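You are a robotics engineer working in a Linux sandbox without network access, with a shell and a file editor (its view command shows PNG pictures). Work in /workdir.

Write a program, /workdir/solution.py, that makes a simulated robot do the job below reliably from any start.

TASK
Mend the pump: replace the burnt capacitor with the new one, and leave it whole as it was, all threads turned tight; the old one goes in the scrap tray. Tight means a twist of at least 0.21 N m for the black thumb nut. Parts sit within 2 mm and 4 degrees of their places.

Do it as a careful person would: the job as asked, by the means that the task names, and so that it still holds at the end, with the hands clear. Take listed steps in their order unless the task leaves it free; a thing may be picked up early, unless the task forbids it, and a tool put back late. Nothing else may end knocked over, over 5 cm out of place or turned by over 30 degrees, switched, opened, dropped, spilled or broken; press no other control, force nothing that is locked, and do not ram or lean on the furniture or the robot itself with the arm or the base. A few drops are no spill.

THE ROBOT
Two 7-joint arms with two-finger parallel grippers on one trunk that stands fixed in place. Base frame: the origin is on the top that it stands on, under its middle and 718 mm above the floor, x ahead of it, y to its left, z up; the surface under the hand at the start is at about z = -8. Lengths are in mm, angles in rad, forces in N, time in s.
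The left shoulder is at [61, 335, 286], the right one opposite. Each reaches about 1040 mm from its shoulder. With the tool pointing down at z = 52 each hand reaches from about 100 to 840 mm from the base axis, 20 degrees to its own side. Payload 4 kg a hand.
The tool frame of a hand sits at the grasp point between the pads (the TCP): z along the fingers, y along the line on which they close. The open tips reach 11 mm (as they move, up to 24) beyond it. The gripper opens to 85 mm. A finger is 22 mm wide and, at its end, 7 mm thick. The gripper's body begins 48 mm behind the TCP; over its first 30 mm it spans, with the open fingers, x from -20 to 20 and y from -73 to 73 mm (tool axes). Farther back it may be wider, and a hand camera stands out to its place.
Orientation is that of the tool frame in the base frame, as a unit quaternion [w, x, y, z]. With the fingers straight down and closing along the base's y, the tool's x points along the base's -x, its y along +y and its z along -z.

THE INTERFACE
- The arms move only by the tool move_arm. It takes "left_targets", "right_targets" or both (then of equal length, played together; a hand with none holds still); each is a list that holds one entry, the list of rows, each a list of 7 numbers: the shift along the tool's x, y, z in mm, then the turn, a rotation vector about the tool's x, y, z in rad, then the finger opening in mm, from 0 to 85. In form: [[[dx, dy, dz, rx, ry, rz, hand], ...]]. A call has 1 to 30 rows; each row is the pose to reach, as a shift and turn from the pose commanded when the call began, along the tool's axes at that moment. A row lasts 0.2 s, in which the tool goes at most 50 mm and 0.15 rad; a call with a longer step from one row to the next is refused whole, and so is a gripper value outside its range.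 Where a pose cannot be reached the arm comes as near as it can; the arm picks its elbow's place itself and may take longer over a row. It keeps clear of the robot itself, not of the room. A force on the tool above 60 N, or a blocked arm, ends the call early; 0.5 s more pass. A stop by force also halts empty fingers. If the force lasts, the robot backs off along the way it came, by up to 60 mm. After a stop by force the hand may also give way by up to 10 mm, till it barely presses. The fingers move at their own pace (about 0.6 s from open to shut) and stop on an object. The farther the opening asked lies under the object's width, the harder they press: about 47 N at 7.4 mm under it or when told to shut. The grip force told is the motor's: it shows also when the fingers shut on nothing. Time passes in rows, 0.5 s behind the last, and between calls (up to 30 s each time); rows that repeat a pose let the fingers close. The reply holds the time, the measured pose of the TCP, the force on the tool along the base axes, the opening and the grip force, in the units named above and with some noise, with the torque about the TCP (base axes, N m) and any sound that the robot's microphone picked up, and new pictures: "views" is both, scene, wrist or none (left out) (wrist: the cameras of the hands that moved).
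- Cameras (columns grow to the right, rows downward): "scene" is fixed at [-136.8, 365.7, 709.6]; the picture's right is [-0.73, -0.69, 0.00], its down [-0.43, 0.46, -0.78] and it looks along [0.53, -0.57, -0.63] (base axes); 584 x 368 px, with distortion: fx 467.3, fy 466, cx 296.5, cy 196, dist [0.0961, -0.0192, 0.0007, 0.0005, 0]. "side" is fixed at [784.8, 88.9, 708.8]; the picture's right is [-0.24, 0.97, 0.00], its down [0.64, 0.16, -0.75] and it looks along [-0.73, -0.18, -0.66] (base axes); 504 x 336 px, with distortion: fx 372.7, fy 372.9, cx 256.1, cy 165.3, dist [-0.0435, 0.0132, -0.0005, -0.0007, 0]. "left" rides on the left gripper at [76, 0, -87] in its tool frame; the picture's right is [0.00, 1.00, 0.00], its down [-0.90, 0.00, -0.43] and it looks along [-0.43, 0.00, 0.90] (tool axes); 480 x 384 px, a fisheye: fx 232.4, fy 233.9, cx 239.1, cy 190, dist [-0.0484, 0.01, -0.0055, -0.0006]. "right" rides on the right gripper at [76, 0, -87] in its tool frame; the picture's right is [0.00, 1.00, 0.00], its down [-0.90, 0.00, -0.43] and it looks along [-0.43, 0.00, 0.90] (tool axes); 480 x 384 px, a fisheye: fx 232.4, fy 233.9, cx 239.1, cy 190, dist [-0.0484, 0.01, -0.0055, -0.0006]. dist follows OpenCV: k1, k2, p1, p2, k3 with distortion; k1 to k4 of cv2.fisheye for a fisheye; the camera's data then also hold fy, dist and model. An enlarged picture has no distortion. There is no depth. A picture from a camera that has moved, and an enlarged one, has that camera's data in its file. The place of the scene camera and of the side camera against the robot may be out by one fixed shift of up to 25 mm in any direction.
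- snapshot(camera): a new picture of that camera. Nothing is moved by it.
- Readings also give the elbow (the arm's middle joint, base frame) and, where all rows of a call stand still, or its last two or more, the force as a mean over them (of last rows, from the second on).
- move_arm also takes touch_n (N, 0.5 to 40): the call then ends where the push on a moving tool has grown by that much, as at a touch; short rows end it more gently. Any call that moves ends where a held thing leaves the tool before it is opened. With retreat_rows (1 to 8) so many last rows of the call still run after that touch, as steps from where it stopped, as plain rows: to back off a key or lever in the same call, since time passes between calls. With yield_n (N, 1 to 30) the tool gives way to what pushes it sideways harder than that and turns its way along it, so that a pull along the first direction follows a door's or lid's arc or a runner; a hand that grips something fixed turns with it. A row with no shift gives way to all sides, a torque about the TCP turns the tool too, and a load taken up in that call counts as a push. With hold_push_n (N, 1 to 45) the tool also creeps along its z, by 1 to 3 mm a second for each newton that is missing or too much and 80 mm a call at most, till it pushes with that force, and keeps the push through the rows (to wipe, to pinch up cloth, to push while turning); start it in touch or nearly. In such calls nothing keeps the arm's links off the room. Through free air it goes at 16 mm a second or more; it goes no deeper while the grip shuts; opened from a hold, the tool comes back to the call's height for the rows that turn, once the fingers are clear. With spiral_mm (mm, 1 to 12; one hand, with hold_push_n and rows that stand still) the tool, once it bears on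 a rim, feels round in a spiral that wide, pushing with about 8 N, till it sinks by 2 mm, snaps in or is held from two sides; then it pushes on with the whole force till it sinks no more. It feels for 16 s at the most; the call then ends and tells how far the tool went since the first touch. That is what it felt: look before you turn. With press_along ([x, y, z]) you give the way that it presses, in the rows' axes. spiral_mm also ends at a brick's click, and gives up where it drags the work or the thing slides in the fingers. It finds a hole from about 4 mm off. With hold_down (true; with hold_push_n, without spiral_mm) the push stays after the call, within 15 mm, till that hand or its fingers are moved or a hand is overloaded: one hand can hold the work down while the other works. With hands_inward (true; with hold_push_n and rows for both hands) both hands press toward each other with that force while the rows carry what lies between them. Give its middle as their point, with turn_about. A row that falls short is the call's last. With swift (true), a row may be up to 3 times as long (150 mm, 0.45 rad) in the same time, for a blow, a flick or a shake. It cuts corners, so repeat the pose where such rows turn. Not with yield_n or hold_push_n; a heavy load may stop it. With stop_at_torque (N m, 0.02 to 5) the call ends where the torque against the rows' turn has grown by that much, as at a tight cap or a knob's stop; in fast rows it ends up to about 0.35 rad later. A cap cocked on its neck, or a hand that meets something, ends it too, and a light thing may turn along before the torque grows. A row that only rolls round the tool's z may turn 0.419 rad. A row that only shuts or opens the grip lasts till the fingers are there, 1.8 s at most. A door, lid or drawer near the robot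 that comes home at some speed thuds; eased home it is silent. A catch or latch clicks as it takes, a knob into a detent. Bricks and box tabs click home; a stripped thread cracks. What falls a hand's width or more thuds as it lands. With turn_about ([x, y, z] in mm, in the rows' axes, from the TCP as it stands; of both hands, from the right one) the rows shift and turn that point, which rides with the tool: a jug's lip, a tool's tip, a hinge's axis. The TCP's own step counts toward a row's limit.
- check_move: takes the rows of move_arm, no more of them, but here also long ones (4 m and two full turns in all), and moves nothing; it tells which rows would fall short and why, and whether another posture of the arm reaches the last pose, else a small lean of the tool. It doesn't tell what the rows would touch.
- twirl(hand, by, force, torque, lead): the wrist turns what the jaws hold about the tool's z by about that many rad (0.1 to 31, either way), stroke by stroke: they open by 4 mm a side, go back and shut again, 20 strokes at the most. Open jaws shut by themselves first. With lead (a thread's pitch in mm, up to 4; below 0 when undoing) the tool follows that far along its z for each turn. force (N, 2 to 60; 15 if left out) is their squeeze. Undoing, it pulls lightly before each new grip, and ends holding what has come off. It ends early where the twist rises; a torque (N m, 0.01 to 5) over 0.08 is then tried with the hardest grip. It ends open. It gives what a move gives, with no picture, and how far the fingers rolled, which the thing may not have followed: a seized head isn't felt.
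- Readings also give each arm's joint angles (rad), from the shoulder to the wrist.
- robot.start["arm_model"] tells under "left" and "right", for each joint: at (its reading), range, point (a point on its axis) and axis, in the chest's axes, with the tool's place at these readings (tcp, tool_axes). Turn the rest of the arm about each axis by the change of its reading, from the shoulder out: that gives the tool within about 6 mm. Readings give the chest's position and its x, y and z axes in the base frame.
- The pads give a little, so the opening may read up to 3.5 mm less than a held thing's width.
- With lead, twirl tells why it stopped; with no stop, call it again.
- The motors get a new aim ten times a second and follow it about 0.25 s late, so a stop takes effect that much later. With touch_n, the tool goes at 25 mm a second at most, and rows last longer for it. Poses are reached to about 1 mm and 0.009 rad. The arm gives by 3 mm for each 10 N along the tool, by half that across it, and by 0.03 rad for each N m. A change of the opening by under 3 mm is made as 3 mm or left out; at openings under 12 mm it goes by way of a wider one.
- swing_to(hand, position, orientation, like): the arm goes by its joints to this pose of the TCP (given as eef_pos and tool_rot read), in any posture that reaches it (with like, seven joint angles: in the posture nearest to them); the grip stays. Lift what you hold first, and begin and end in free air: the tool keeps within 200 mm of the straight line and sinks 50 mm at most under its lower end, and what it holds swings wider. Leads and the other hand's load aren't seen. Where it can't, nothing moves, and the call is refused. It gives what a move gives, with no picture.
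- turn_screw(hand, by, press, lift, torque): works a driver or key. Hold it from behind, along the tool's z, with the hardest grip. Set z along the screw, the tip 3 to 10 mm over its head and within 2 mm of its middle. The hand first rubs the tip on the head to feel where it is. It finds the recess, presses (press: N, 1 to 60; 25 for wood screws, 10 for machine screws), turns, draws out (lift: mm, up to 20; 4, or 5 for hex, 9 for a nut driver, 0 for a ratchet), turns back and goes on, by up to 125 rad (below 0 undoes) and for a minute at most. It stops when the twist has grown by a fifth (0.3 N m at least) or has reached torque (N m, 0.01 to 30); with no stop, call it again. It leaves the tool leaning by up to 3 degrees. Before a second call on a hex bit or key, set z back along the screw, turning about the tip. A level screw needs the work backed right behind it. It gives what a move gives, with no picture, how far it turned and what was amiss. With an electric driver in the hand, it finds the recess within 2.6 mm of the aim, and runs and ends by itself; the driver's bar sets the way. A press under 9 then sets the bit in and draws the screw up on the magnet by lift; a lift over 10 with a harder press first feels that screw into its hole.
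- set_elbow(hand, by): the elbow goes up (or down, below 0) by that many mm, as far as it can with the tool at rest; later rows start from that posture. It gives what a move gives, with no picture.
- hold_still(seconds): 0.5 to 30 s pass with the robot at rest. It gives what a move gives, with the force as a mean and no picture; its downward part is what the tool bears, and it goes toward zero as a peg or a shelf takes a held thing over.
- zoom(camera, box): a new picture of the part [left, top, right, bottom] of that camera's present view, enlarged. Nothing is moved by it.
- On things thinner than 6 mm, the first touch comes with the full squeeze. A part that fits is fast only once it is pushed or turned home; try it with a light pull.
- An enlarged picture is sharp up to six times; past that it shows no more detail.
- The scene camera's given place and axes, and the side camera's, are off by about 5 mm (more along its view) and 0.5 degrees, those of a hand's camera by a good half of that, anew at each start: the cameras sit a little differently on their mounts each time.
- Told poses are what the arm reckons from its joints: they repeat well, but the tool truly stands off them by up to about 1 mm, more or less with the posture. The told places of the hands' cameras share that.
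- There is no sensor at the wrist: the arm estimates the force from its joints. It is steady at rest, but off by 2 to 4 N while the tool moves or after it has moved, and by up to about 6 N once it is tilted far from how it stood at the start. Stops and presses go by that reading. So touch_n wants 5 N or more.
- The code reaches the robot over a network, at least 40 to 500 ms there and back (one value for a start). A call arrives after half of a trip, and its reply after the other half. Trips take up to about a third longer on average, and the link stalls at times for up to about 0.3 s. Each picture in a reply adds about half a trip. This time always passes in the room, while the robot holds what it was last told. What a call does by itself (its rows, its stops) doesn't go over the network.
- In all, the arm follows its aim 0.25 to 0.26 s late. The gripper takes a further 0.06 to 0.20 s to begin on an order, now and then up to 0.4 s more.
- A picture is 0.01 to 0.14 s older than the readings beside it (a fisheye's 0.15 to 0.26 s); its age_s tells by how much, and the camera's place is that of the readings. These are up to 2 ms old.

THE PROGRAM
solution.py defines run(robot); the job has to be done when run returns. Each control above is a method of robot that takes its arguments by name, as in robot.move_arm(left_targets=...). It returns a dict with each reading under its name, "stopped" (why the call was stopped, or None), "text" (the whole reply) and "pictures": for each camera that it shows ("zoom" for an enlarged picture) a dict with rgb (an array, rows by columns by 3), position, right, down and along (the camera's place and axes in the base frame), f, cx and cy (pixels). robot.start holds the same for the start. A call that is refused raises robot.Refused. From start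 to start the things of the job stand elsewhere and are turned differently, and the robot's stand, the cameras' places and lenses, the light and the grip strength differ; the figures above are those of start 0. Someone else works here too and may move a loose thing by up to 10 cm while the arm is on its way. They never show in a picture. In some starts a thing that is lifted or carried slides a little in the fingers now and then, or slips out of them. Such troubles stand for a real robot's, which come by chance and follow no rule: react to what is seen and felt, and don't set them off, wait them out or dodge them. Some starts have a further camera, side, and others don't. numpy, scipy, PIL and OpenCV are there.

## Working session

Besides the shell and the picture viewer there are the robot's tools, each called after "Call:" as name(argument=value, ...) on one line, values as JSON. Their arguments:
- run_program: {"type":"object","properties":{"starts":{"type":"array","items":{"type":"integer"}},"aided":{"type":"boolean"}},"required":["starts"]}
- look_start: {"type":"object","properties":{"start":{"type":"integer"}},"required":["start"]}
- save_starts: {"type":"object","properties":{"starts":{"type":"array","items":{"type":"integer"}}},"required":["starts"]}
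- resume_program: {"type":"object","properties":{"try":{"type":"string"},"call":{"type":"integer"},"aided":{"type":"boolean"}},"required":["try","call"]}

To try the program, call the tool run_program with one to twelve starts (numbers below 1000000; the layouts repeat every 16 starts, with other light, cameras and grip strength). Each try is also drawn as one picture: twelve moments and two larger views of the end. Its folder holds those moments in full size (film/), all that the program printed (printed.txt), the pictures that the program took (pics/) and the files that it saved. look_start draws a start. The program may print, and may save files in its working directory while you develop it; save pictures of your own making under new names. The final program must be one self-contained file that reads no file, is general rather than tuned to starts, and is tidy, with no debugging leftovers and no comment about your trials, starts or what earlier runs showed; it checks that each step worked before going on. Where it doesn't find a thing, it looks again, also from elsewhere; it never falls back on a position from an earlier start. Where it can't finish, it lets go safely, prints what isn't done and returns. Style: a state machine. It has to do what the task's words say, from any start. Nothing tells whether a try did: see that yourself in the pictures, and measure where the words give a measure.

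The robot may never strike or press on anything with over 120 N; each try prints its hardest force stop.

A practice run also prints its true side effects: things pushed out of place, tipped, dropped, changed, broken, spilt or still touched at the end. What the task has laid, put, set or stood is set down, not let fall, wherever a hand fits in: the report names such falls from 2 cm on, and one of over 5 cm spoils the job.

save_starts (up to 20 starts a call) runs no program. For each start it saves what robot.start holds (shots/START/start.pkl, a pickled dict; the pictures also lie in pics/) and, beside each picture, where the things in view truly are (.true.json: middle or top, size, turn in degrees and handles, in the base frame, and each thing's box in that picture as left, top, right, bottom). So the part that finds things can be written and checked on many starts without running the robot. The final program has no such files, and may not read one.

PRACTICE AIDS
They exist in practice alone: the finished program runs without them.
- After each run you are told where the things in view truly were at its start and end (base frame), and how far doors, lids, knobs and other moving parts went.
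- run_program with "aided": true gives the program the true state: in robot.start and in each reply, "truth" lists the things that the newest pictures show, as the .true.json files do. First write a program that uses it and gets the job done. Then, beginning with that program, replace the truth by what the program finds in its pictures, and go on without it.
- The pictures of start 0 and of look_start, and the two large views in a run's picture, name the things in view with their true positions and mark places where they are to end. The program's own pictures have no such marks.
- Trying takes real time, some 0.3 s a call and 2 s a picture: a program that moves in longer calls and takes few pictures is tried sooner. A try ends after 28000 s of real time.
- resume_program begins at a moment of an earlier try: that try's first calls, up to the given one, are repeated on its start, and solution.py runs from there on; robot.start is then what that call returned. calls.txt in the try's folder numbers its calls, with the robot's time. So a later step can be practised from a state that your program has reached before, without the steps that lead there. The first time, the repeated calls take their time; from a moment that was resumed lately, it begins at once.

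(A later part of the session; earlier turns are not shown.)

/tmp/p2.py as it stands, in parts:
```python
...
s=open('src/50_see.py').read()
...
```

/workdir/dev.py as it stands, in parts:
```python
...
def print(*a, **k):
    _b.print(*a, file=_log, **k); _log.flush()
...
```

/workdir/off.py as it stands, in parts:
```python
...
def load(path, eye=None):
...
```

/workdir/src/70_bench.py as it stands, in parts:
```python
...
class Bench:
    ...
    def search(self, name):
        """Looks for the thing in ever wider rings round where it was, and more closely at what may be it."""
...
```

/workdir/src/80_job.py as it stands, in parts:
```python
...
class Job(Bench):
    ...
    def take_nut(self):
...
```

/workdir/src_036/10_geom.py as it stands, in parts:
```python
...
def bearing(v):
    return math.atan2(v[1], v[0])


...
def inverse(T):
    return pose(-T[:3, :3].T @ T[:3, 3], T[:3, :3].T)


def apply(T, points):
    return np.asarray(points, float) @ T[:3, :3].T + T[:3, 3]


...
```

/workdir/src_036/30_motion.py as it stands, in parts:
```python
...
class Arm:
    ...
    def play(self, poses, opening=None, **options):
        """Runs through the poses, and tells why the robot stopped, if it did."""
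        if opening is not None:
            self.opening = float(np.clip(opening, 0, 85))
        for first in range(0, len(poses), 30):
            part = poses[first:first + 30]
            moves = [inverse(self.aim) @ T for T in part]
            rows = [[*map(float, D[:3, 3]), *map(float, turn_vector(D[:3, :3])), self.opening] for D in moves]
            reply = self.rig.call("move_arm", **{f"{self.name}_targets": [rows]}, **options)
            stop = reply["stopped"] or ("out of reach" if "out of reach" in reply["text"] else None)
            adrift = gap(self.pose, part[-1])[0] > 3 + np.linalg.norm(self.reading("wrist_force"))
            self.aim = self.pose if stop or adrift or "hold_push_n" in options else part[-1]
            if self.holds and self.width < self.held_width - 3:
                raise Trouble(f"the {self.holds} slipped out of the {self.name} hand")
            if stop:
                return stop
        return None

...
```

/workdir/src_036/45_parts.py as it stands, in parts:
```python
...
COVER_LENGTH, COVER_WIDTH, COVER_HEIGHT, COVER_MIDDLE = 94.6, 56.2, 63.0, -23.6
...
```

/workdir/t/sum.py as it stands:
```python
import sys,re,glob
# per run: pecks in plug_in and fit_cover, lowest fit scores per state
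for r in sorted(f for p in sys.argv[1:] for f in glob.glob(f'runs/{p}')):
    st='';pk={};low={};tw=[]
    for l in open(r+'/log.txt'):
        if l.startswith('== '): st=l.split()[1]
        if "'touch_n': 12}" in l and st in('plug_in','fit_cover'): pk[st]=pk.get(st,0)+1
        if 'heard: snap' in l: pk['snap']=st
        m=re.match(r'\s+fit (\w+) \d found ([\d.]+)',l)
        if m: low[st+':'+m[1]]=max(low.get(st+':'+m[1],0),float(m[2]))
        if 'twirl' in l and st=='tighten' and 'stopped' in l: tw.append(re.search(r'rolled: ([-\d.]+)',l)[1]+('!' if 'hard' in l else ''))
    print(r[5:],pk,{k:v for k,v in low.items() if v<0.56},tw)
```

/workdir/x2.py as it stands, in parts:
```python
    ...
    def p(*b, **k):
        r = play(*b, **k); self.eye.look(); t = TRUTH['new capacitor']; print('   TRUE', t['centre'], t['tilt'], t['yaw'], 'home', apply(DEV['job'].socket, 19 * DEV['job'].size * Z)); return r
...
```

Call:
run_program(starts=[117,118,119,121,122,123,124,125,126,127,132,152], aided=true)

```text
start 117: the program ran to its end; ended at 971 s after 312 calls; force stops 0; side effects: none; picture: runs/039_start117/film.png
truly, at the start (base frame, mm): blue water pump middle [153.0, -109.0, 86.0], turned -68.0 degrees; grey terminal cover middle [148.0, -98.0, 141.0], turned -68.0 degrees; new capacitor middle [307.0, 75.0, 6.0], turned -143.0 degrees; black thumb nut middle [157.0, -119.0, 183.0], turned -100.0 degrees; scrap tray top [303.0, -297.0, -5.0], turned -81.0 degrees; water pump leaflet middle [474.0, -90.0, 115.0], turned -85.0 degrees; red side cutters middle [678.0, -40.0, 0.0], turned 50.0 degrees
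truly, at the end (base frame, mm): blue water pump middle [153.0, -110.0, 86.0], turned -68.0 degrees; grey terminal cover middle [149.0, -99.0, 141.0], turned -68.0 degrees; new capacitor middle [142.0, -82.0, 135.0], turned -68.0 degrees; black thumb nut middle [157.0, -120.0, 181.0], turned 86.0 degrees; burnt capacitor middle [303.0, -296.0, 10.0], turned 9.0 degrees; scrap tray top [303.0, -297.0, -5.0], turned -81.0 degrees
truly, parts that move: red side cutters handle turns from 0 (shut) to 38 (open) degrees: -0 at the start, -0 to -0 on the way, -0 at the end; orange side cutters handle turns from 0 (shut) to 38 (open) degrees: 0 at the start, 0 to 0 on the way, 0 at the end
park_nut#100: the nut slipped out of the right hand
END finish 970.4 right

start 118: the program ran to its end; ended at 1182 s after 329 calls; force stops 0; side effects: none; picture: runs/039_start118/film.png
truly, at the start (base frame, mm): blue water pump middle [149.0, 31.0, 91.0], turned -105.0 degrees; grey terminal cover middle [152.0, 43.0, 149.0], turned -105.0 degrees; new capacitor middle [373.0, 149.0, 8.0], turned 145.0 degrees; black thumb nut middle [146.0, 20.0, 190.0], turned -10.0 degrees; scrap tray top [243.0, -222.0, -4.0], turned -73.0 degrees; water pump leaflet middle [453.0, -42.0, 122.0], turned -100.0 degrees; spares block middle [277.0, 188.0, 3.0], turned -112.0 degrees; scrap tray middle [243.0, -222.0, 5.0], turned -73.0 degrees
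truly, at the end (base frame, mm): blue water pump middle [148.0, 30.0, 91.0], turned -105.0 degrees; grey terminal cover middle [152.0, 43.0, 149.0], turned -105.0 degrees; new capacitor middle [156.0, 60.0, 142.0], turned 75.0 degrees; black thumb nut middle [146.0, 19.0, 189.0], turned 114.0 degrees; burnt capacitor middle [246.0, -226.0, 12.0], turned -132.0 degrees; scrap tray top [243.0, -222.0, -4.0], turned -73.0 degrees
truly, parts that move: red side cutters handle turns from 0 (shut) to 38 (open) degrees: -0 at the start, -0 to -0 on the way, -0 at the end; orange side cutters handle turns from 0 (shut) to 38 (open) degrees: 0 at the start, 0 to 0 on the way, 0 at the end
END finish 1181.5 right

start 119: the program ran to its end; ended at 1120 s after 375 calls; force stops 0; side effects: none; picture: runs/039_start119/film.png
truly, at the start (base frame, mm): blue water pump middle [267.0, -32.0, 90.0], turned -98.0 degrees; grey terminal cover middle [269.0, -19.0, 145.0], turned -98.0 degrees; new capacitor middle [245.0, 219.0, 11.0], turned 132.0 degrees; black thumb nut middle [266.0, -42.0, 185.0], turned -98.0 degrees; scrap tray top [286.0, -289.0, -2.0], turned -58.0 degrees; water pump leaflet middle [477.0, -10.0, 118.0], turned -80.0 degrees; scrap tray middle [286.0, -289.0, 7.0], turned -58.0 degrees
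truly, at the end (base frame, mm): blue water pump middle [268.0, -32.0, 90.0], turned -98.0 degrees; grey terminal cover middle [270.0, -20.0, 145.0], turned -98.0 degrees; new capacitor middle [272.0, -2.0, 138.0], turned -98.0 degrees; black thumb nut middle [266.0, -43.0, 185.0], turned 31.0 degrees; burnt capacitor middle [290.0, -289.0, 13.0], turned -119.0 degrees; scrap tray top [286.0, -289.0, -2.0], turned -58.0 degrees
truly, parts that move: red side cutters handle turns from 0 (shut) to 38 (open) degrees: 0 at the start, 0 to 0 on the way, 0 at the end; orange side cutters handle turns from 0 (shut) to 38 (open) degrees: 0 at the start, 0 to 0 on the way, 0 at the end
take_nut#292: the left hand has no proper hold of the nut
take_nut#296: the nut is not where it was
END finish 1120.0 left

start 121: the program ran to its end; ended at 955 s after 324 calls; force stops 0; side effects: none; picture: runs/039_start121/film.png
truly, at the start (base frame, mm): blue water pump middle [192.0, -43.0, 88.0], turned -98.0 degrees; grey terminal cover middle [194.0, -31.0, 142.0], turned -98.0 degrees; new capacitor middle [289.0, 163.0, 12.0], turned 76.0 degrees; black thumb nut middle [191.0, -54.0, 180.0], turned -98.0 degrees; scrap tray top [254.0, -263.0, -1.0], turned -104.0 degrees; water pump leaflet middle [461.0, 10.0, 120.0], turned -77.0 degrees; spares block middle [229.0, 174.0, 5.0], turned -91.0 degrees; red side cutters middle [657.0, 88.0, 4.0], turned 58.0 degrees; work cloth middle [564.0, 258.0, -4.0], its own corners [[202.0, 583.0, -3.0], [431.0, -200.0, -4.0], [883.0, -33.0, -5.0], [711.0, 682.0, -4.0]], 100% lying open; scrap tray middle [254.0, -263.0, 9.0], turned -104.0 degrees
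truly, at the end (base frame, mm): blue water pump middle [192.0, -43.0, 88.0], turned -97.0 degrees; grey terminal cover middle [193.0, -31.0, 142.0], turned -97.0 degrees; new capacitor middle [196.0, -14.0, 136.0], turned 83.0 degrees; black thumb nut middle [191.0, -54.0, 180.0], turned 30.0 degrees; burnt capacitor middle [254.0, -266.0, 14.0], turned 166.0 degrees; scrap tray top [254.0, -263.0, -1.0], turned -104.0 degrees
truly, parts that move: red side cutters handle turns from 0 (shut) to 38 (open) degrees: 0 at the start, 0 to 0 on the way, 0 at the end; orange side cutters handle turns from 0 (shut) to 38 (open) degrees: -0 at the start, -0 to -0 on the way, -0 at the end
END finish 954.5 left

start 122: the program ran to its end; ended at 1068 s after 324 calls; force stops 0; side effects: none; picture: runs/039_start122/film.png
truly, at the start (base frame, mm): blue water pump middle [259.0, 15.0, 91.0], turned -108.0 degrees; grey terminal cover middle [263.0, 26.0, 145.0], turned -108.0 degrees; new capacitor middle [290.0, 211.0, 13.0], turned -10.0 degrees; black thumb nut middle [256.0, 5.0, 184.0], turned -108.0 degrees; scrap tray top [260.0, -241.0, 3.0], turned -85.0 degrees; water pump leaflet middle [471.0, -9.0, 126.0], turned -91.0 degrees; spares block middle [239.0, 209.0, 9.0], turned -98.0 degrees; scrap tray middle [260.0, -241.0, 12.0], turned -85.0 degrees; work cloth middle [628.0, 208.0, -1.0], its own corners [[353.0, 609.0, 1.0], [391.0, -206.0, -1.0], [869.0, -150.0, -1.0], [871.0, 586.0, 0.0]], 100% lying open
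truly, at the end (base frame, mm): blue water pump middle [259.0, 14.0, 91.0], turned -108.0 degrees; grey terminal cover middle [263.0, 26.0, 145.0], turned -108.0 degrees; new capacitor middle [268.0, 42.0, 139.0], turned -108.0 degrees; black thumb nut middle [256.0, 4.0, 184.0], turned -35.0 degrees; burnt capacitor middle [256.0, -248.0, 17.0], turned 155.0 degrees; scrap tray top [260.0, -241.0, 3.0], turned -85.0 degrees
truly, parts that move: red side cutters handle turns from 0 (shut) to 38 (open) degrees: -0 at the start, -0 to -0 on the way, -0 at the end
END finish 1068.1 left

start 123: the program ran to its end; ended at 1144 s after 364 calls; force stops 0; side effects: none; picture: runs/039_start123/film.png
truly, at the start (base frame, mm): blue water pump middle [194.0, -153.0, 94.0], turned -13.0 degrees; grey terminal cover middle [181.0, -150.0, 149.0], turned -13.0 degrees; new capacitor middle [303.0, 78.0, 13.0], turned -19.0 degrees; black thumb nut middle [204.0, -156.0, 188.0], turned -13.0 degrees; scrap tray top [314.0, -347.0, 2.0], turned -62.0 degrees; water pump leaflet middle [483.0, -113.0, 126.0], turned -77.0 degrees; scrap tray middle [314.0, -347.0, 10.0], turned -62.0 degrees
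truly, at the end (base frame, mm): blue water pump middle [194.0, -154.0, 94.0], turned -13.0 degrees; grey terminal cover middle [182.0, -151.0, 149.0], turned -13.0 degrees; new capacitor middle [165.0, -147.0, 142.0], turned -13.0 degrees; black thumb nut middle [205.0, -156.0, 188.0], turned 167.0 degrees; burnt capacitor middle [307.0, -346.0, 17.0], turned 57.0 degrees; scrap tray top [314.0, -347.0, 2.0], turned -62.0 degrees
truly, parts that move: red side cutters handle turns from 0 (shut) to 38 (open) degrees: -0 at the start, -0 to -0 on the way, -0 at the end; orange side cutters handle turns from 0 (shut) to 38 (open) degrees: 0 at the start, 0 to 0 on the way, 0 at the end
pick_new#204: the new slipped out of the right hand
END finish 1143.8 left

start 124: the program ran to its end; ended at 895 s after 324 calls; force stops 0; side effects: none; picture: runs/039_start124/film.png
truly, at the start (base frame, mm): blue water pump middle [205.0, -75.0, 94.0], turned -90.0 degrees; grey terminal cover middle [205.0, -63.0, 149.0], turned -90.0 degrees; new capacitor middle [155.0, 151.0, 17.0], turned 155.0 degrees; black thumb nut middle [205.0, -86.0, 190.0], turned 106.0 degrees; scrap tray top [298.0, -288.0, 3.0], turned -52.0 degrees; water pump leaflet middle [469.0, -48.0, 131.0], turned -77.0 degrees; scrap tray middle [298.0, -288.0, 12.0], turned -52.0 degrees
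truly, at the end (base frame, mm): blue water pump middle [205.0, -76.0, 94.0], turned -90.0 degrees; grey terminal cover middle [206.0, -64.0, 149.0], turned -90.0 degrees; new capacitor middle [205.0, -46.0, 142.0], turned 91.0 degrees; black thumb nut middle [206.0, -87.0, 188.0], turned 106.0 degrees; burnt capacitor middle [301.0, -288.0, 18.0], turned 67.0 degrees; scrap tray top [298.0, -288.0, 3.0], turned -52.0 degrees
truly, parts that move: red side cutters handle turns from 0 (shut) to 38 (open) degrees: -0 at the start, -0 to -0 on the way, -0 at the end; orange side cutters handle turns from 0 (shut) to 38 (open) degrees: -0 at the start, -0 to -0 on the way, -0 at the end
END finish 894.9 left

start 125: the program ran to its end; ended at 1147 s after 416 calls; force stops 1, the hardest at 60 N; side effects: none; picture: runs/039_start125/film.png
truly, at the start (base frame, mm): blue water pump middle [234.0, 30.0, 95.0], turned -110.0 degrees; grey terminal cover middle [239.0, 42.0, 150.0], turned -110.0 degrees; new capacitor middle [207.0, 297.0, 13.0], turned 86.0 degrees; black thumb nut middle [231.0, 20.0, 190.0], turned -110.0 degrees; scrap tray top [288.0, -216.0, 3.0], turned -97.0 degrees; water pump leaflet middle [476.0, 34.0, 125.0], turned -84.0 degrees; spares block middle [202.0, 224.0, 9.0], turned -97.0 degrees
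truly, at the end (base frame, mm): blue water pump middle [235.0, 29.0, 95.0], turned -110.0 degrees; grey terminal cover middle [239.0, 41.0, 150.0], turned -110.0 degrees; new capacitor middle [245.0, 58.0, 143.0], turned 70.0 degrees; black thumb nut middle [231.0, 19.0, 190.0], turned -81.0 degrees; burnt capacitor middle [304.0, -216.0, 18.0], turned 149.0 degrees; scrap tray top [289.0, -215.0, 3.0], turned -97.0 degrees
truly, parts that move: red side cutters handle turns from 0 (shut) to 38 (open) degrees: -0 at the start, -0 to -0 on the way, -0 at the end; orange side cutters handle turns from 0 (shut) to 38 (open) degrees: 0 at the start, 0 to 0 on the way, 0 at the end
pick_new#183: the new is not where it was
fit_cover#319: the cover does not go in
END finish 1146.7 left

start 126: the program ran to its end; ended at 1082 s after 350 calls; force stops 0; side effects: none; picture: runs/039_start126/film.png
truly, at the start (base frame, mm): blue water pump middle [225.0, -174.0, 94.0], turned -74.0 degrees; grey terminal cover middle [221.0, -161.0, 150.0], turned -74.0 degrees; new capacitor middle [340.0, 173.0, 12.0], turned 49.0 degrees; black thumb nut middle [228.0, -184.0, 190.0], turned -74.0 degrees; scrap tray top [226.0, -419.0, 1.0], turned -73.0 degrees; scrap tray middle [226.0, -419.0, 11.0], turned -73.0 degrees; water pump leaflet middle [456.0, -208.0, 130.0], turned -95.0 degrees
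truly, at the end (base frame, mm): blue water pump middle [225.0, -174.0, 94.0], turned -74.0 degrees; grey terminal cover middle [221.0, -162.0, 150.0], turned -73.0 degrees; new capacitor middle [216.0, -144.0, 143.0], turned -73.0 degrees; black thumb nut middle [228.0, -184.0, 190.0], turned 48.0 degrees; burnt capacitor middle [230.0, -405.0, 16.0], turned -14.0 degrees; scrap tray top [226.0, -418.0, 1.0], turned -73.0 degrees
truly, parts that move: red side cutters handle turns from 0 (shut) to 38 (open) degrees: -0 at the start, -0 to -0 on the way, -0 at the end; orange side cutters handle turns from 0 (shut) to 38 (open) degrees: 0 at the start, 0 to 0 on the way, 0 at the end
END finish 1081.6 left

start 127: the program ran to its end; ended at 967 s after 302 calls; force stops 0; side effects: none; picture: runs/039_start127/film.png
truly, at the start (base frame, mm): blue water pump middle [264.0, -66.0, 90.0], turned -79.0 degrees; grey terminal cover middle [261.0, -54.0, 143.0], turned -79.0 degrees; new capacitor middle [244.0, 141.0, 13.0], turned -99.0 degrees; black thumb nut middle [266.0, -76.0, 182.0], turned 168.0 degrees; scrap tray top [283.0, -257.0, 3.0], turned -73.0 degrees; water pump leaflet middle [462.0, -7.0, 123.0], turned -78.0 degrees; scrap tray middle [283.0, -257.0, 12.0], turned -73.0 degrees; spares block middle [183.0, 185.0, 9.0], turned -47.0 degrees
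truly, at the end (base frame, mm): blue water pump middle [263.0, -67.0, 90.0], turned -79.0 degrees; grey terminal cover middle [261.0, -54.0, 143.0], turned -79.0 degrees; new capacitor middle [258.0, -38.0, 138.0], turned -79.0 degrees; black thumb nut middle [265.0, -77.0, 181.0], turned 120.0 degrees; burnt capacitor middle [281.0, -251.0, 17.0], turned 18.0 degrees; scrap tray top [283.0, -257.0, 3.0], turned -73.0 degrees
truly, parts that move: red side cutters handle turns from 0 (shut) to 38 (open) degrees: -0 at the start, -0 to -0 on the way, -0 at the end; orange side cutters handle turns from 0 (shut) to 38 (open) degrees: -0 at the start, -0 to -0 on the way, -0 at the end
END finish 967.1 right

start 132: the program ran to its end; ended at 1324 s after 474 calls; force stops 0; side effects: none; picture: runs/039_start132/film.png
truly, at the start (base frame, mm): blue water pump middle [204.0, 372.0, 95.0], turned 72.0 degrees; grey terminal cover middle [199.0, 359.0, 156.0], turned 72.0 degrees; new capacitor middle [16.0, 66.0, 6.0], turned 69.0 degrees; black thumb nut middle [207.0, 384.0, 200.0], turned 72.0 degrees; scrap tray top [118.0, 634.0, -6.0], turned 63.0 degrees
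truly, at the end (base frame, mm): blue water pump middle [204.0, 372.0, 95.0], turned 72.0 degrees; grey terminal cover middle [200.0, 359.0, 156.0], turned 72.0 degrees; new capacitor middle [195.0, 340.0, 149.0], turned -108.0 degrees; black thumb nut middle [207.0, 384.0, 200.0], turned 8.0 degrees; burnt capacitor middle [123.0, 640.0, 10.0], turned -27.0 degrees; scrap tray top [118.0, 634.0, -6.0], turned 63.0 degrees
truly, parts that move: red side cutters handle turns from 0 (shut) to 38 (open) degrees: -0 at the start, -0 to -0 on the way, -0 at the end
relay_new#191: the new slipped out of the right hand
take_cover#272: the left hand met something on its way in
fit_cover#340: the cover does not go in
start_nut#371: the nut slipped out of the left hand
END finish 1323.8 left

start 152: the program ran to its end; ended at 1067 s after 334 calls; force stops 0; side effects: none; picture: runs/039_start152/film.png
truly, at the start (base frame, mm): blue water pump middle [131.0, 16.0, 97.0], turned 87.0 degrees; grey terminal cover middle [130.0, 3.0, 155.0], turned 87.0 degrees; new capacitor middle [-9.0, -88.0, 14.0], turned -93.0 degrees; black thumb nut middle [132.0, 28.0, 196.0], turned -95.0 degrees; scrap tray top [15.0, 203.0, 2.0], turned 90.0 degrees
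truly, at the end (base frame, mm): blue water pump middle [131.0, 17.0, 97.0], turned 86.0 degrees; grey terminal cover middle [130.0, 3.0, 155.0], turned 86.0 degrees; new capacitor middle [129.0, -15.0, 147.0], turned -94.0 degrees; black thumb nut middle [132.0, 28.0, 196.0], turned -73.0 degrees; burnt capacitor middle [7.0, 185.0, 18.0], turned -120.0 degrees; scrap tray top [16.0, 203.0, 2.0], turned 90.0 degrees
take_nut#264: the right hand has no proper hold of the nut
take_nut#268: the nut is not where it was
END finish 1066.9 right
```

```bash
cd /workdir && python3 t/sum.py '039_*' | cut -c1-160; python3 t/sum.py '037_*' | cut -c1-100; for r in 039_start125 039_start132 038_start114; do echo "-- $r"; grep -v swing_to runs/$r/log.txt | awk '/== press_home/{f=1} f' | grep -B9 -A34 -m1 "== fit_cover" | sed -E 's/ q=\[[^]]*\]//; s/ M=\[[^]]*\]//; s/move_arm //; s/ stopped in.*/ STOP/' | grep -v "picture\|place " | cut -c1-130 | awk 'NR==1||/fit socket|fit board|touch_n/||(/fit cover/&&!p){print} {p=/fit cover/}'; done; grep -n "60 N\|force on the tool exceeded\|above" runs/039_start125/log.txt | cut -c1-400 | head -3
```

```text
039_start117 {'plug_in': 2, 'snap': 'plug_in', 'fit_cover': 1} {} ['0.82', '0.017']
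039_start118 {'plug_in': 2, 'snap': 'press_home', 'fit_cover': 1} {} ['0.541', '0.017']
039_start119 {'plug_in': 2, 'snap': 'press_home', 'fit_cover': 1} {} ['1.85', '0.017']
039_start121 {'plug_in': 2, 'snap': 'plug_in', 'fit_cover': 1} {} ['1.606', '0.017']
039_start122 {'plug_in': 2, 'snap': 'plug_in', 'fit_cover': 1} {} ['2.007', '0.524']
039_start123 {'plug_in': 2, 'snap': 'plug_in', 'fit_cover': 1} {} ['1.833', '0.017']
039_start124 {'plug_in': 2, 'snap': 'press_home', 'fit_cover': 1} {} ['1.03', '0.0']
039_start125 {'plug_in': 2, 'snap': 'press_home', 'fit_cover': 12} {} ['1.588!', '0.017!']
039_start126 {'plug_in': 2, 'snap': 'press_home', 'fit_cover': 1} {} ['0.017', '0.017']
039_start127 {'plug_in': 2, 'snap': 'plug_in', 'fit_cover': 1} {} ['0.367', '0.017']
039_start132 {'plug_in': 2, 'snap': 'press_home', 'fit_cover': 11} {} ['1.204', '0.017']
039_start152 {'plug_in': 2, 'snap': 'press_home', 'fit_cover': 1} {} ['1.257', '0.017']
037_start101 {'plug_in': 2, 'snap': 'press_home', 'fit_cover': 1} {} ['0.716', '0.14']
037_start102 {'plug_in': 2, 'snap': 'press_home', 'fit_cover': 1} {'check_blades:new': 0.47} ['0.716
037_start103 {'plug_in': 2, 'snap': 'plug_in', 'fit_cover': 1} {} ['1.466', '0.017']
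037_start116 {'plug_in': 2, 'snap': 'press_home', 'fit_cover': 1} {'plug_in:new': 0.47} ['1.204', '0
037_start136 {'plug_in': 2, 'snap': 'press_home', 'fit_cover': 1} {} ['1.309', '0.017']
037_start92 {'plug_in': 2, 'snap': 'plug_in', 'fit_cover': 1} {} ['0.716', '0.0']
037_start93 {'plug_in': 2, 'snap': 'press_home', 'fit_cover': 1} {} ['1.204', '0.017']
037_start94 {'plug_in': 3, 'snap': 'press_home', 'fit_cover': 1} {'hand_over:new': 0.55} ['1.99', '0
037_start95 {} {} []
037_start97 {'plug_in': 2, 'snap': 'press_home', 'fit_cover': 1} {} ['1.693', '0.017']
037_start98 {'plug_in': 2, 'snap': 'press_home', 'fit_cover': 1} {'recover:cover': 0.39} ['1.99', '0
037_start99 {'plug_in': 2, 'snap': 'plug_in', 'fit_cover': 1} {'hand_over:new': 0.55} ['0.541', '0.0
-- 039_start125
    fit cover 1 found 0.71 moved [-1.01  0.09  0.53] turned [ 0.17 -0.19 -0.09]
    fit board 1 found 0.83 moved [-0.52 -1.56  0.08] turned [-0.    0.   -0.02]
    fit cover 1 found 0.69 moved [-0.95  0.2   1.01] turned [ 0.19 -0.09 -0.09]
  #274 left n=12 {'touch_n': 9} t=748.1 p=[238.5, 38.9, 191.5] F=[0.3, -0.8, 0.9] w=55.9/24.8 stops so far: 1, the hardest at 60 N
  #276 left n=24 {'touch_n': 12} t=751.7 p=[238.8, 39.4, 185.7] F=[0.8, 0.0, 1.9] w=55.9/25.0 stops so far: 1, the hardest at 60 N
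  #281 left n=23 {'touch_n': 12} t=757.9 p=[238.9, 38.5, 185.5] F=[0.4, -1.4, 1.4] w=55.9/24.9 stops so far: 1, the hardest at 60 
  #286 left n=23 {'touch_n': 12} t=764.0 p=[237.5, 39.2, 185.6] F=[0.9, -1.2, 1.9] w=55.9/25.4 stops so far: 1, the hardest at 60 
  #290 left n=23 {'touch_n': 12} t=770.0 p=[239.2, 40.9, 179.8] F=[0.6, -0.3, 2.0] w=55.9/25.1 stops so far: 1, the hardest at 60 
-- 039_start132
    fit cover 1 found 0.78 moved [0.26 0.39 2.11] turned [-0.01  0.43  0.01]
    fit board 1 found 0.73 moved [0.46 0.55 0.04] turned [-0.   -0.    0.09]
    fit cover 1 found 0.76 moved [-0.12  0.06 -0.12] turned [ 0.04  0.13 -0.14]
  #290 left n=14 {'touch_n': 9} t=815.5 p=[205.2, 371.7, 195.9] F=[-0.8, -1.1, 0.3] w=61.6/24.7 
  #294 left n=24 {'touch_n': 12} t=822.8 p=[205.3, 372.4, 181.8] F=[-4.3, 0.0, 2.7] w=61.2/23.1 STOP
  #299 left n=15 {'touch_n': 12} t=829.2 p=[205.5, 372.0, 182.1] F=[-2.8, -0.2, 2.1] w=61.6/23.7 STOP
  #304 left n=16 {'touch_n': 12} t=835.6 p=[205.2, 371.6, 182.7] F=[-5.5, 1.1, 3.1] w=61.6/23.5 STOP
  #309 left n=18 {'touch_n': 12} t=842.3 p=[205.4, 372.3, 181.8] F=[-2.9, -0.7, 2.1] w=61.6/23.5 STOP
-- 038_start114
    fit cover 1 found 0.72 moved [-0.06  0.78  0.79] turned [-0.08  0.25  0.19]
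    fit board 1 found 0.85 moved [ 0.05 -0.11  0.08] turned [ 0.    0.   -0.09]
    fit cover 1 found 0.70 moved [0.43 1.23 0.42] turned [ 0.04 -0.05  0.06]
  #248 left n=12 {'touch_n': 9} t=664.0 p=[292.6, -3.6, 187.7] F=[0.4, 1.6, 0.4] w=54.4/23.0 
  #251 left n=24 {'touch_n': 12} t=670.2 p=[291.2, -3.2, 173.7] F=[0.9, 1.3, 0.9] w=54.4/23.4 STOP
  #256 left n=15 {'touch_n': 12} t=676.8 p=[292.1, -3.4, 174.3] F=[-0.2, 1.0, 0.8] w=54.4/22.5 STOP
  #260 left n=16 {'touch_n': 12} t=682.3 p=[292.5, -2.2, 174.0] F=[-1.6, 0.4, 0.7] w=54.4/23.5 STOP
  #265 left n=15 {'touch_n': 12} t=688.9 p=[292.2, -3.2, 174.2] F=[-1.6, 3.7, 0.9] w=54.4/23.8 STOP
379:  #254 move_arm left n=4  t=713.2 p=[244.9, 57.3, 197.5] q=[1.15, 0.19, 0.21, 2.04, -0.05, 0.92, -2.15] F=[0.4, -0.1, 2.5] M=[-0.04, 0.29, 0.02] w=0.0/32.9 heard: snap | stops so far: 1, the hardest at 60 N | stopped in row 4 (left hand): the force on the tool passed its limit at 60 N (the readings are from after the stop); the commanded pose is now the measured one
380:  #255 move_arm left n=1  t=714.0 p=[244.9, 57.4, 197.5] q=[1.15, 0.19, 0.21, 2.04, -0.05, 0.92, -2.15] F=[0.5, -0.2, 1.7] M=[0.0, 0.28, 0.04] w=0.0/32.3 stops so far: 1, the hardest at 60 N
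381:  #256 move_arm left n=2  t=715.2 p=[244.7, 58.1, 243.0] q=[1.16, 0.12, 0.21, 1.95, -0.03, 1.07, -2.17] F=[-0.4, -0.4, 0.4] M=[-0.04, -0.03, 0.0] w=0.0/32.8 stops so far: 1, the hardest at 60 N
```

```bash
cd /workdir && cat dev.py; awk '/== tighten/{f=1} f' runs/039_start127/log.txt | grep twirl | sed -E 's/ q=\[[^]]*\]//' | cut -c60-420 | tail -4
```

```text
# ---- development only
import pickle, time, os, builtins as _b
np.set_printoptions(precision=2, suppress=True, linewidth=220)
_log = open('log.txt', 'w')
def print(*a, **k):
    _b.print(*a, file=_log, **k); _log.flush()
TRUTH = {}; DEV = {'job': None, 'state': '', 'n': 0, 'pic': 0}
def _note(r):
    t = r.get('truth')
    if t:
        for a in (t['things'] if isinstance(t, dict) else t):
            if 'centre' in a: TRUTH[a['name']] = a
_call = Rig.call
def _logged(self, control, **k):
    try:
        r = _call(self, control, **k)
    except Exception as e:
        print('  REFUSED', control, e); raise
    _note(r); DEV['n'] += 1
    h = k.get('hand') or ('left' if 'left_targets' in k else 'right' if 'right_targets' in k else None)
    R = self.readings
    opts = {a: round(b, 2) if isinstance(b, float) else b for a, b in k.items() if 'targets' not in a and a not in ('hand', 'position', 'orientation', 'like')}
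    if h and control != 'check_move':
        n = len(k.get(h + '_targets', [[]])[0])
        extra = [l for l in r['text'].split('\n') if not (l.strip().startswith(('left_', 'right_', 'chest', 'clock')) or 'joints allow' in l)]
        print(f"  #{DEV['n']} {control} {h} n={n} {opts or ''} t={R['clock']} p={R[h+'_eef_pos']} q={np.round(R[h+'_joint angles'],2).tolist()} F={R[h+'_wrist_force']} M={R[h+'_moment']} w={R[h+'_grip_width']}/{R[h+'_finger_force']} {' | '.join(extra)}")
    elif control == 'check_move':
        print(f"  #{DEV['n']} check_move {h}", r['text'].replace('\n', ' | '))
    return r
Rig.call = _logged
def keep(name, v, **more):
    cv2.imwrite(name + '.png', v.rgb[:, :, ::-1])
    d = {k: x for k, x in v.__dict__.items() if k in ('tool', 'told', 'focal', 'centre', 'bend')}
    a = v.eye.arm; j = DEV['job']
    d.update(hand=a.name, correction=v.eye.correction.copy(), mount=v.eye.mount, width=a.width, joints=a.joints, holds=a.holds, grasp=a.grasp,
             other_tool=a.other.pose, other_joints=a.other.joints, other_width=a.other.width, other_holds=a.other.holds, other_grasp=a.other.grasp,
             table=a.rig.table, truth=dict(TRUTH), **more)
    if j: d.update(size=j.size, places=dict(j.places))
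    pickle.dump(d, open(name + '.pkl', 'wb'))
    return v
def _kept(f, kind):
    def g(self, *a, **k):
        v = f(self, *a, **k); name = f"v{DEV['n']:03d}_{DEV['state']}_{kind}{self.arm.name[0]}"
        print('  picture', name)
        return keep(name, v)
    return g
Eye.zoom = _kept(Eye.zoom, 'z'); Eye.look = _kept(Eye.look, 'f')
_fb = fit_blades
def fit_blades(views, T, size):
    r = _fb(views, T, size); print('    blades %.2f' % r[1], 'roll %.0f' % math.degrees(turn_vector((inverse(T) @ r[0])[:3, :3])[2]))
    return r
def save_job(job, state):
    d = dict(size=job.size, places=job.places, footprints=job.footprints, table=job.rig.table, solids={k: [(s.to_own, s.half) for s in v] for k, v in job.rig.solids.items()},
             main=job.main.name, state=state, more={k: getattr(job, k) for k in ('fitted', 'done', 'failures', 'misses')}, arms=[(a.opening, a.holds, a.grasp, a.held_width, a.load, a.aim, a.eye.correction) for a in job.rig.arms])
    pickle.dump(d, open(f"job{DEV['n']:03d}_{state}.pk", 'wb'))
def load_job(robot):
    import base64, zlib
    st, d = pickle.loads(zlib.decompress(base64.b64decode(SAVED)))
    class R:
        start = st
        def __getattr__(self, k): return getattr(robot, k)
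    job = DEV['job'] = Job(R()); rig = job.rig
    rig.readings.update(robot.start); rig.call('hold_still', seconds=0.5)
    job.size, job.places, job.footprints, rig.table = d['size'], d['places'], d['footprints'], d['table']
    rig.solids = {k: [Solid(inverse(a), *h) for a, h in v] for k, v in d['solids'].items()}
    job.main, job.helper = rig.arms if d['main'] == 'left' else rig.arms[::-1]
    for a, v in zip(rig.arms, d['arms']):
        a.opening, a.holds, a.grasp, a.held_width, a.load, a.aim, a.eye.correction = v
    for k, v in d.get('more', {}).items(): setattr(job, k, v)
    DEV['resume'] = d['state']
    return job
1.0, 'torque': 0.42} t=897.1 p=[265.4, -76.8, 198.5] F=[0.6, -0.7, 0.7] M=[0.02, 0.08, -0.04] w=41.2/0.2 fingers rolled: 2.618 | strokes: 2
1.0, 'torque': 0.42} t=915.8 p=[265.2, -77.3, 198.7] F=[1.5, 0.8, 1.2] M=[-0.33, 0.22, 0.05] w=41.6/0.1 fingers rolled: 2.618 | strokes: 2
1.0, 'torque': 0.42} t=936.6 p=[265.3, -76.8, 198.3] F=[0.9, -0.6, -0.1] M=[0.0, 0.06, -0.09] w=40.3/0.1 fingers rolled: 0.367 | strokes: 2 | stopped: the twist at the wrist rose to the torque asked for
1.0, 'torque': 0.42} t=957.0 p=[265.7, -77.0, 197.7] F=[0.3, -0.8, 0.9] M=[-0.03, 0.05, -0.08] w=40.3/0.0 fingers rolled: 0.017 | strokes: 2 | stopped: the twist at the wrist rose to the torque asked for
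```

```bash
cd /workdir && cat > t/cv.py <<'EOF'
import sys; sys.path.insert(0,'/workdir')
from off import *
import re
first=True
for pat in sys.argv[1:]:
  for d in sorted(glob.glob('runs/'+pat)):
    fs=sorted(glob.glob(d+'/v*_fit_cover_*.pkl'))
    log=open(d+'/log.txt').read()
    pecks=[len(re.findall("'touch_n': 12}",s.split('\n== ')[0])) for s in log.split('== fit_cover')[1:]]
    vs=[pickle.load(open(f,'rb')) for f in fs]
    held=[v for v in vs if v['holds']=='cover'][1::2]
    for v,n in zip(held,pecks):
        tr=v['truth']; c=tr['grey terminal cover']; p=tr['blue water pump']; s=v['size']
        if first: print(c); first=False
        C=v['tool']@v['grasp']; P=v['places']['pump']
        ec=P[:3,:3].T@(np.array(c['centre'])-apply(C,np.array([COVER_MIDDLE,0,-COVER_HEIGHT/2])*s))
        ep=apply(inverse(P),np.array(p['centre']))/s
        k=[k for k in c if 'turn' in k or 'yaw' in k][0]
        w=lambda a:(a+90)%180-90
        print(d[5:],'pecks',n,'cover err',ec,'yaw %.2f'%w(c[k]-np.degrees(bearing(C[:3,0]))),'pump at',ep[:2],'yaw %.2f'%w(p[k]-np.degrees(bearing(P[:3,0]))),'lean %.2f'%v['grasp'][0,2],'off %.0f'%inverse(v['grasp'])[0,3])
EOF
python3 t/cv.py '03[789]_*' '031_start91' | cut -c1-250
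```

```text
{'name': 'grey terminal cover', 'centre': [147.0, -97.0, 238.0], 'size': [94.0, 56.0, 62.0], 'yaw': -68.0, 'tilt': 0, 'foot_top_z': [206.0, 269.0]}
037_start101 pecks 1 cover err [ 0.85 -1.6   0.57] yaw 0.28 pump at [-10.18  -1.08] yaw 0.27 lean -0.21 off -28
037_start102 pecks 1 cover err [-0.11  0.28 -8.86] yaw 0.31 pump at [-11.38   0.26] yaw 0.46 lean 0.00 off -24
037_start103 pecks 1 cover err [ 0.77 -0.2  -0.57] yaw 0.09 pump at [-10.32  -0.35] yaw -0.03 lean 0.00 off -23
037_start116 pecks 1 cover err [-0.51  0.56 -0.09] yaw 0.16 pump at [-12.43   0.81] yaw -0.08 lean -0.35 off -20
037_start136 pecks 1 cover err [-0.87  0.55 -7.48] yaw 0.32 pump at [-12.28  -0.46] yaw -0.01 lean 0.00 off -24
037_start92 pecks 1 cover err [ 0.45  0.02 -0.71] yaw -0.07 pump at [-9.98 -0.18] yaw 0.11 lean 0.00 off -23
037_start93 pecks 1 cover err [ 0.17  0.16 -0.7 ] yaw 0.19 pump at [-11.15   0.19] yaw -0.03 lean 0.00 off -24
037_start94 pecks 1 cover err [-0.57 -0.69 -0.67] yaw -0.22 pump at [-11.64  -0.16] yaw -0.23 lean -0.00 off -24
037_start97 pecks 1 cover err [  0.16   0.27 -18.46] yaw -0.12 pump at [-9.65  0.33] yaw 0.29 lean -0.00 off -21
037_start98 pecks 1 cover err [ 0.19  0.34 -5.25] yaw 0.23 pump at [-10.23   0.09] yaw 0.23 lean 0.01 off -23
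037_start99 pecks 1 cover err [-0.5  -0.28  0.47] yaw 0.36 pump at [-10.69  -0.79] yaw -0.51 lean -0.00 off -24
038_start105 pecks 2 cover err [-0.07 -0.07 -0.85] yaw -0.15 pump at [-12.     0.76] yaw 0.00 lean -0.00 off -23
038_start106 pecks 1 cover err [-0.51 -0.43 -2.03] yaw -0.29 pump at [-11.06  -0.73] yaw -0.17 lean -0.00 off -23
038_start107 pecks 1 cover err [ 0.51 -0.23 -0.34] yaw 0.45 pump at [-10.88  -0.16] yaw -0.54 lean -0.00 off -23
038_start108 pecks 1 cover err [ 0.37  0.95 -0.52] yaw -0.42 pump at [-9.82  0.18] yaw -0.21 lean 0.00 off -23
038_start109 pecks 1 cover err [ 0.68  0.07 -0.88] yaw -0.23 pump at [-10.25  -0.08] yaw -0.29 lean 0.00 off -24
038_start110 pecks 1 cover err [-1.13  0.66  0.2 ] yaw 0.32 pump at [-10.17   0.76] yaw -0.30 lean 0.00 off -24
038_start111 pecks 1 cover err [-0.51 -0.23 -2.13] yaw 0.34 pump at [-11.38  -0.98] yaw 0.28 lean 0.00 off -23
038_start112 pecks 1 cover err [ 0.79 -0.17 -0.95] yaw -0.35 pump at [-11.21   0.79] yaw -0.31 lean -0.00 off -23
038_start113 pecks 6 cover err [ 0.87  1.53 -0.44] yaw -0.02 pump at [-10.4   -0.11] yaw 0.97 lean -0.00 off -23
038_start114 pecks 7 cover err [-0.72  0.95 -1.81] yaw 0.39 pump at [-11.93   0.31] yaw 0.27 lean -0.01 off -22
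038_start115 pecks 1 cover err [-0.62 -0.09 -1.21] yaw 0.38 pump at [-10.4   -0.45] yaw -0.72 lean -0.00 off -24
038_start95 pecks 1 cover err [ -0.06  -0.78 -10.75] yaw 0.25 pump at [-10.86   0.1 ] yaw 0.23 lean 0.34 off -16
039_start117 pecks 1 cover err [ 0.74 -0.78 -0.43] yaw 0.62 pump at [-10.63  -0.73] yaw 0.30 lean -0.20 off -27
039_start118 pecks 1 cover err [ 0.43 -0.31 -0.57] yaw 0.44 pump at [-10.32  -0.27] yaw 0.27 lean -0.00 off -25
039_start119 pecks 1 cover err [-0.54 -0.36 -1.79] yaw -0.36 pump at [-10.46   0.49] yaw -0.18 lean 0.00 off -23
039_start121 pecks 1 cover err [ 0.44  0.53 -1.17] yaw -0.54 pump at [-11.58   0.59] yaw -0.54 lean -0.00 off -23
039_start122 pecks 1 cover err [ 0.34 -0.35 -1.22] yaw -0.09 pump at [-11.49  -0.34] yaw -0.28 lean -0.00 off -23
039_start123 pecks 1 cover err [-0.88 -0.44 -1.19] yaw 0.47 pump at [-12.1   -0.65] yaw -0.25 lean 0.00 off -23
039_start124 pecks 1 cover err [ 0.04  1.72 -0.07] yaw 0.40 pump at [-10.51   0.29] yaw 0.16 lean 0.00 off -24
039_start125 pecks 10 cover err [ 0.99 -0.25 -0.93] yaw -0.37 pump at [-13.58  -0.88] yaw -0.43 lean -0.00 off -24
039_start125 pecks 2 cover err [-0.42 -0.5   0.72] yaw -0.36 pump at [-13.51  -0.87] yaw -0.45 lean 0.07 off -24
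039_start126 pecks 1 cover err [-0.67  0.13 -1.26] yaw -0.26 pump at [-12.08  -0.13] yaw -0.72 lean -0.00 off -24
039_start127 pecks 1 cover err [0.46 0.08 0.64] yaw -0.17 pump at [-10.46   1.21] yaw -0.05 lean -0.00 off -23
039_start132 pecks 10 cover err [-1.05  1.6   1.09] yaw -0.70 pump at [-12.39   2.85] yaw -0.71 lean -0.64 off -13
039_start132 pecks 1 cover err [-0.08  1.65  0.81] yaw -0.68 pump at [-14.21   2.46] yaw -0.70 lean -0.64 off -12
039_start152 pecks 1 cover err [0.47 0.16 0.04] yaw 0.15 pump at [-9.95 -0.07] yaw 0.46 lean 0.01 off -25
031_start91 pecks 10 cover err [ 0.23 -0.49 -1.85] yaw 0.52 pump at [-11.02   0.89] yaw -0.46 lean -0.00 off -23
031_start91 pecks 1 cover err [ 0.5   0.23 -1.1 ] yaw -0.61 pump at [-10.92   1.22] yaw -0.50 lean 0.00 off -23
```

```bash
cd /workdir && cat > t/cp.py <<'EOF'
import sys,re,numpy as np,glob,pickle
np.set_printoptions(precision=1,suppress=True,linewidth=200)
for d in sys.argv[1:]:
    log=open(f'runs/{d}/log.txt').read()
    P=pickle.load(open(sorted(glob.glob(f'runs/{d}/job*take_nut.pk'))[-1],'rb'))['places']['pump'][:3,:3]
    parts=[s.split('\n== ')[0] for s in log.split('== fit_cover')[1:]]
    for s in parts:
        rows=[l for l in s.split('\n') if "'touch_n': 12}" in l]
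        p=np.array([eval(re.search(r' p=(\[.*?\])',l)[1]) for l in rows]); F=np.array([eval(re.search(r' F=(\[.*?\])',l)[1]) for l in rows])
        if s is parts[0]: p0=p[0]
        print(d,' '.join(f'({a[0]:.1f},{a[1]:.1f}|{a[2]:.1f}|F{f[0]:.0f},{f[1]:.0f})' for a,f in zip((p-p0)@P,F@P)))
EOF
python3 t/cp.py 038_start105 038_start113 038_start114 039_start125 039_start132 031_start91; grep -h "fit board" runs/039_start125/log.txt runs/039_start132/log.txt runs/031_start91/log.txt; grep -h "fit socket" runs/039_start125/log.txt runs/039_start132/log.txt;  grep "place pump" runs/039_start125/log.txt runs/039_start132/log.txt runs/031_start91/log.txt | cut -c1-95
```

```text
038_start105 (0.0,0.0|0.0|F-0,-1) (-0.7,0.3|-5.1|F-2,-0)
038_start113 (0.0,0.0|0.0|F1,-0) (-0.6,0.3|-0.1|F2,-4) (0.0,0.0|0.0|F-0,-1) (-0.1,-0.2|-0.3|F-2,-5) (-0.2,0.4|-0.0|F-1,-1) (-0.7,-1.6|-5.6|F1,-1)
038_start114 (0.0,0.0|0.0|F-1,1) (0.3,0.9|0.6|F-1,-0) (-0.9,1.4|0.3|F-1,-2) (0.1,1.0|0.5|F-4,-1) (0.7,0.6|1.4|F-2,1) (0.8,1.1|0.7|F-4,-2) (-0.5,0.2|-4.1|F-1,1)
039_start125 (0.0,0.0|0.0|F-0,1) (0.8,0.4|-0.2|F1,1) (0.6,-1.2|-0.1|F1,1) (-1.5,-0.1|-5.9|F0,1) (2.4,1.4|-3.2|F1,1) (0.7,0.5|-4.0|F0,-0) (-0.1,-0.3|-4.6|F0,-0) (-0.0,0.6|-4.4|F-1,0) (1.3,0.0|-3.5|F1,1) (-0.5,-0.5|-5.0|F1,0)
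039_start125 (0.5,-0.2|-1.9|F-1,0) (-1.9,-0.4|-13.4|F-2,1)
039_start132 (0.0,0.0|0.0|F-1,4) (-0.3,-0.3|0.3|F-1,3) (-0.8,-0.1|0.9|F-1,6) (-0.1,-0.1|-0.0|F-2,3) (-0.3,-0.8|-0.0|F-1,2) (-0.8,-0.5|0.1|F-0,6) (-0.7,-0.4|-0.0|F-1,2) (-0.2,-0.5|-0.1|F-0,2) (-0.8,-0.5|0.3|F-0,5) (-0.5,-1.1|-0.1|F-0,1)
039_start132 (0.2,-0.4|-0.4|F-3,2)
031_start91 (0.0,0.0|0.0|F0,-1) (-0.0,-0.3|-0.2|F-0,3) (0.0,-0.6|0.1|F-0,1) (-0.3,-0.7|0.3|F-0,4) (-0.2,-1.2|0.2|F1,1) (0.1,-0.8|0.3|F-3,3) (0.8,-0.9|0.8|F-1,1) (-0.6,-0.3|0.0|F3,0) (-0.8,-0.6|-0.3|F2,3) (-0.9,-1.1|0.0|F1,1)
031_start91 (-0.1,-0.5|-0.3|F-1,-0)
    fit board 1 found 0.78 moved [-0.27  2.41  0.05] turned [-0.   -0.    0.09]
    fit board 1 found 0.83 moved [-0.52 -1.56  0.08] turned [-0.    0.   -0.02]
    fit board 1 found 0.92 moved [0.02 0.07 0.01] turned [-0.   -0.    0.02]
    fit board 1 found 0.59 moved [0.02 0.21 0.1 ] turned [-0.    0.    0.29]
    fit board 1 found 0.73 moved [0.46 0.55 0.04] turned [-0.   -0.    0.09]
    fit board 1 found 0.67 moved [1.18 2.02 0.05] turned [-0.    0.   -0.01]
    fit board 1 found 0.60 moved [-1.53 -0.12  0.06] turned [-0.    0.    0.48]
    fit board 1 found 0.67 moved [-0.59 -0.59  0.08] turned [-0.    0.   -0.04]
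    fit board 1 found 0.75 moved [-0.17 -0.29  0.08] turned [-0.    0.    0.04]
    fit socket 1 found 0.71 moved [-0.1  -2.15  0.02] turned [0.   0.   0.12]
    fit socket 1 found 0.69 moved [ 0.99 -0.13  0.06] turned [-0.    0.   -0.12]
runs/039_start125/log.txt:   place pump [229.11  20.77 183.31] x [-0.34 -0.94 -0.  ] z [ 0. -0.
runs/039_start125/log.txt:   place pump [231.36  19.04 181.95] x [-0.34 -0.94  0.  ] z [0. 0. 1
runs/039_start125/log.txt:   place pump [232.71  19.67 182.77] x [-0.33 -0.94 -0.  ] z [ 0. -0.
runs/039_start125/log.txt:   place pump [231.18  18.4  182.31] x [-0.34 -0.94  0.  ] z [-0.  0.
runs/039_start125/log.txt:   place pump [230.91  20.81 182.36] x [-0.34 -0.94  0.  ] z [-0.  0.
runs/039_start125/log.txt:   place pump [230.81  18.65 182.38] x [-0.33 -0.94  0.  ] z [-0.  0.
runs/039_start125/log.txt:   place pump [230.3   17.1  182.46] x [-0.33 -0.94  0.  ] z [-0.  0.
runs/039_start125/log.txt:   place pump [230.31  17.17 182.47] x [-0.33 -0.94  0.  ] z [-0.  0.
runs/039_start125/log.txt:   place pump [230.39  18.13 182.68] x [-0.34 -0.94 -0.  ] z [-0. -0.
runs/039_start125/log.txt:   place pump [231.34  18.98 181.91] x [-0.34 -0.94 -0.  ] z [-0. -0.
runs/039_start132/log.txt:   place pump [214.75 375.75 215.54] x [ 0.31  0.95 -0.  ] z [0. 0. 1
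runs/039_start132/log.txt:   place pump [207.77 382.72 189.38] x [ 0.3   0.95 -0.  ] z [0. 0. 1
runs/039_start132/log.txt:   place pump [207.1  381.63 189.06] x [ 0.3   0.95 -0.  ] z [ 0. -0.
runs/039_start132/log.txt:   place pump [208.3  383.52 190.04] x [ 0.3   0.95 -0.  ] z [-0.  0.
runs/039_start132/log.txt:   place pump [208.33 383.73 190.14] x [ 0.3   0.95 -0.  ] z [-0.  0.
runs/039_start132/log.txt:   place pump [209.31 383.6  190.2 ] x [ 0.3   0.95 -0.  ] z [-0.  0.
runs/039_start132/log.txt:   place pump [209.77 384.15 190.24] x [ 0.3   0.95 -0.  ] z [-0.  0.
runs/039_start132/log.txt:   place pump [210.95 386.17 190.28] x [ 0.3   0.95 -0.  ] z [-0.  0.
runs/039_start132/log.txt:   place pump [207.91 383.16 190.09] x [ 0.3   0.95 -0.  ] z [0. 0. 1
runs/039_start132/log.txt:   place pump [208.78 381.56 189.27] x [0.31 0.95 0.  ] z [-0. -0.  1
runs/031_start91/log.txt:   place pump [ 208.37 -156.36  175.89] x [ 0.98 -0.22 -0.  ] z [0. 0.
runs/031_start91/log.txt:   place pump [ 204.34 -155.5   181.41] x [ 0.98 -0.22  0.  ] z [0. 0.
runs/031_start91/log.txt:   place pump [ 203.68 -155.51  182.16] x [ 0.98 -0.22 -0.  ] z [-0. -
runs/031_start91/log.txt:   place pump [ 204.77 -155.09  181.08] x [ 0.98 -0.22  0.  ] z [-0.  
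runs/031_start91/log.txt:   place pump [ 203.24 -155.21  181.14] x [ 0.98 -0.21  0.  ] z [-0.  
runs/031_start91/log.txt:   place pump [ 205.02 -155.6   181.17] x [ 0.98 -0.22  0.  ] z [-0.  
runs/031_start91/log.txt:   place pump [ 204.43 -156.18  181.25] x [ 0.98 -0.22  0.  ] z [-0.  
runs/031_start91/log.txt:   place pump [ 204.26 -156.48  181.33] x [ 0.98 -0.22  0.  ] z [-0.  
runs/031_start91/log.txt:   place pump [ 205.58 -156.14  181.72] x [ 0.98 -0.22 -0.  ] z [ 0. -
runs/031_start91/log.txt:   place pump [ 206.19 -156.84  181.54] x [ 0.98 -0.2  -0.  ] z [ 0. -
```

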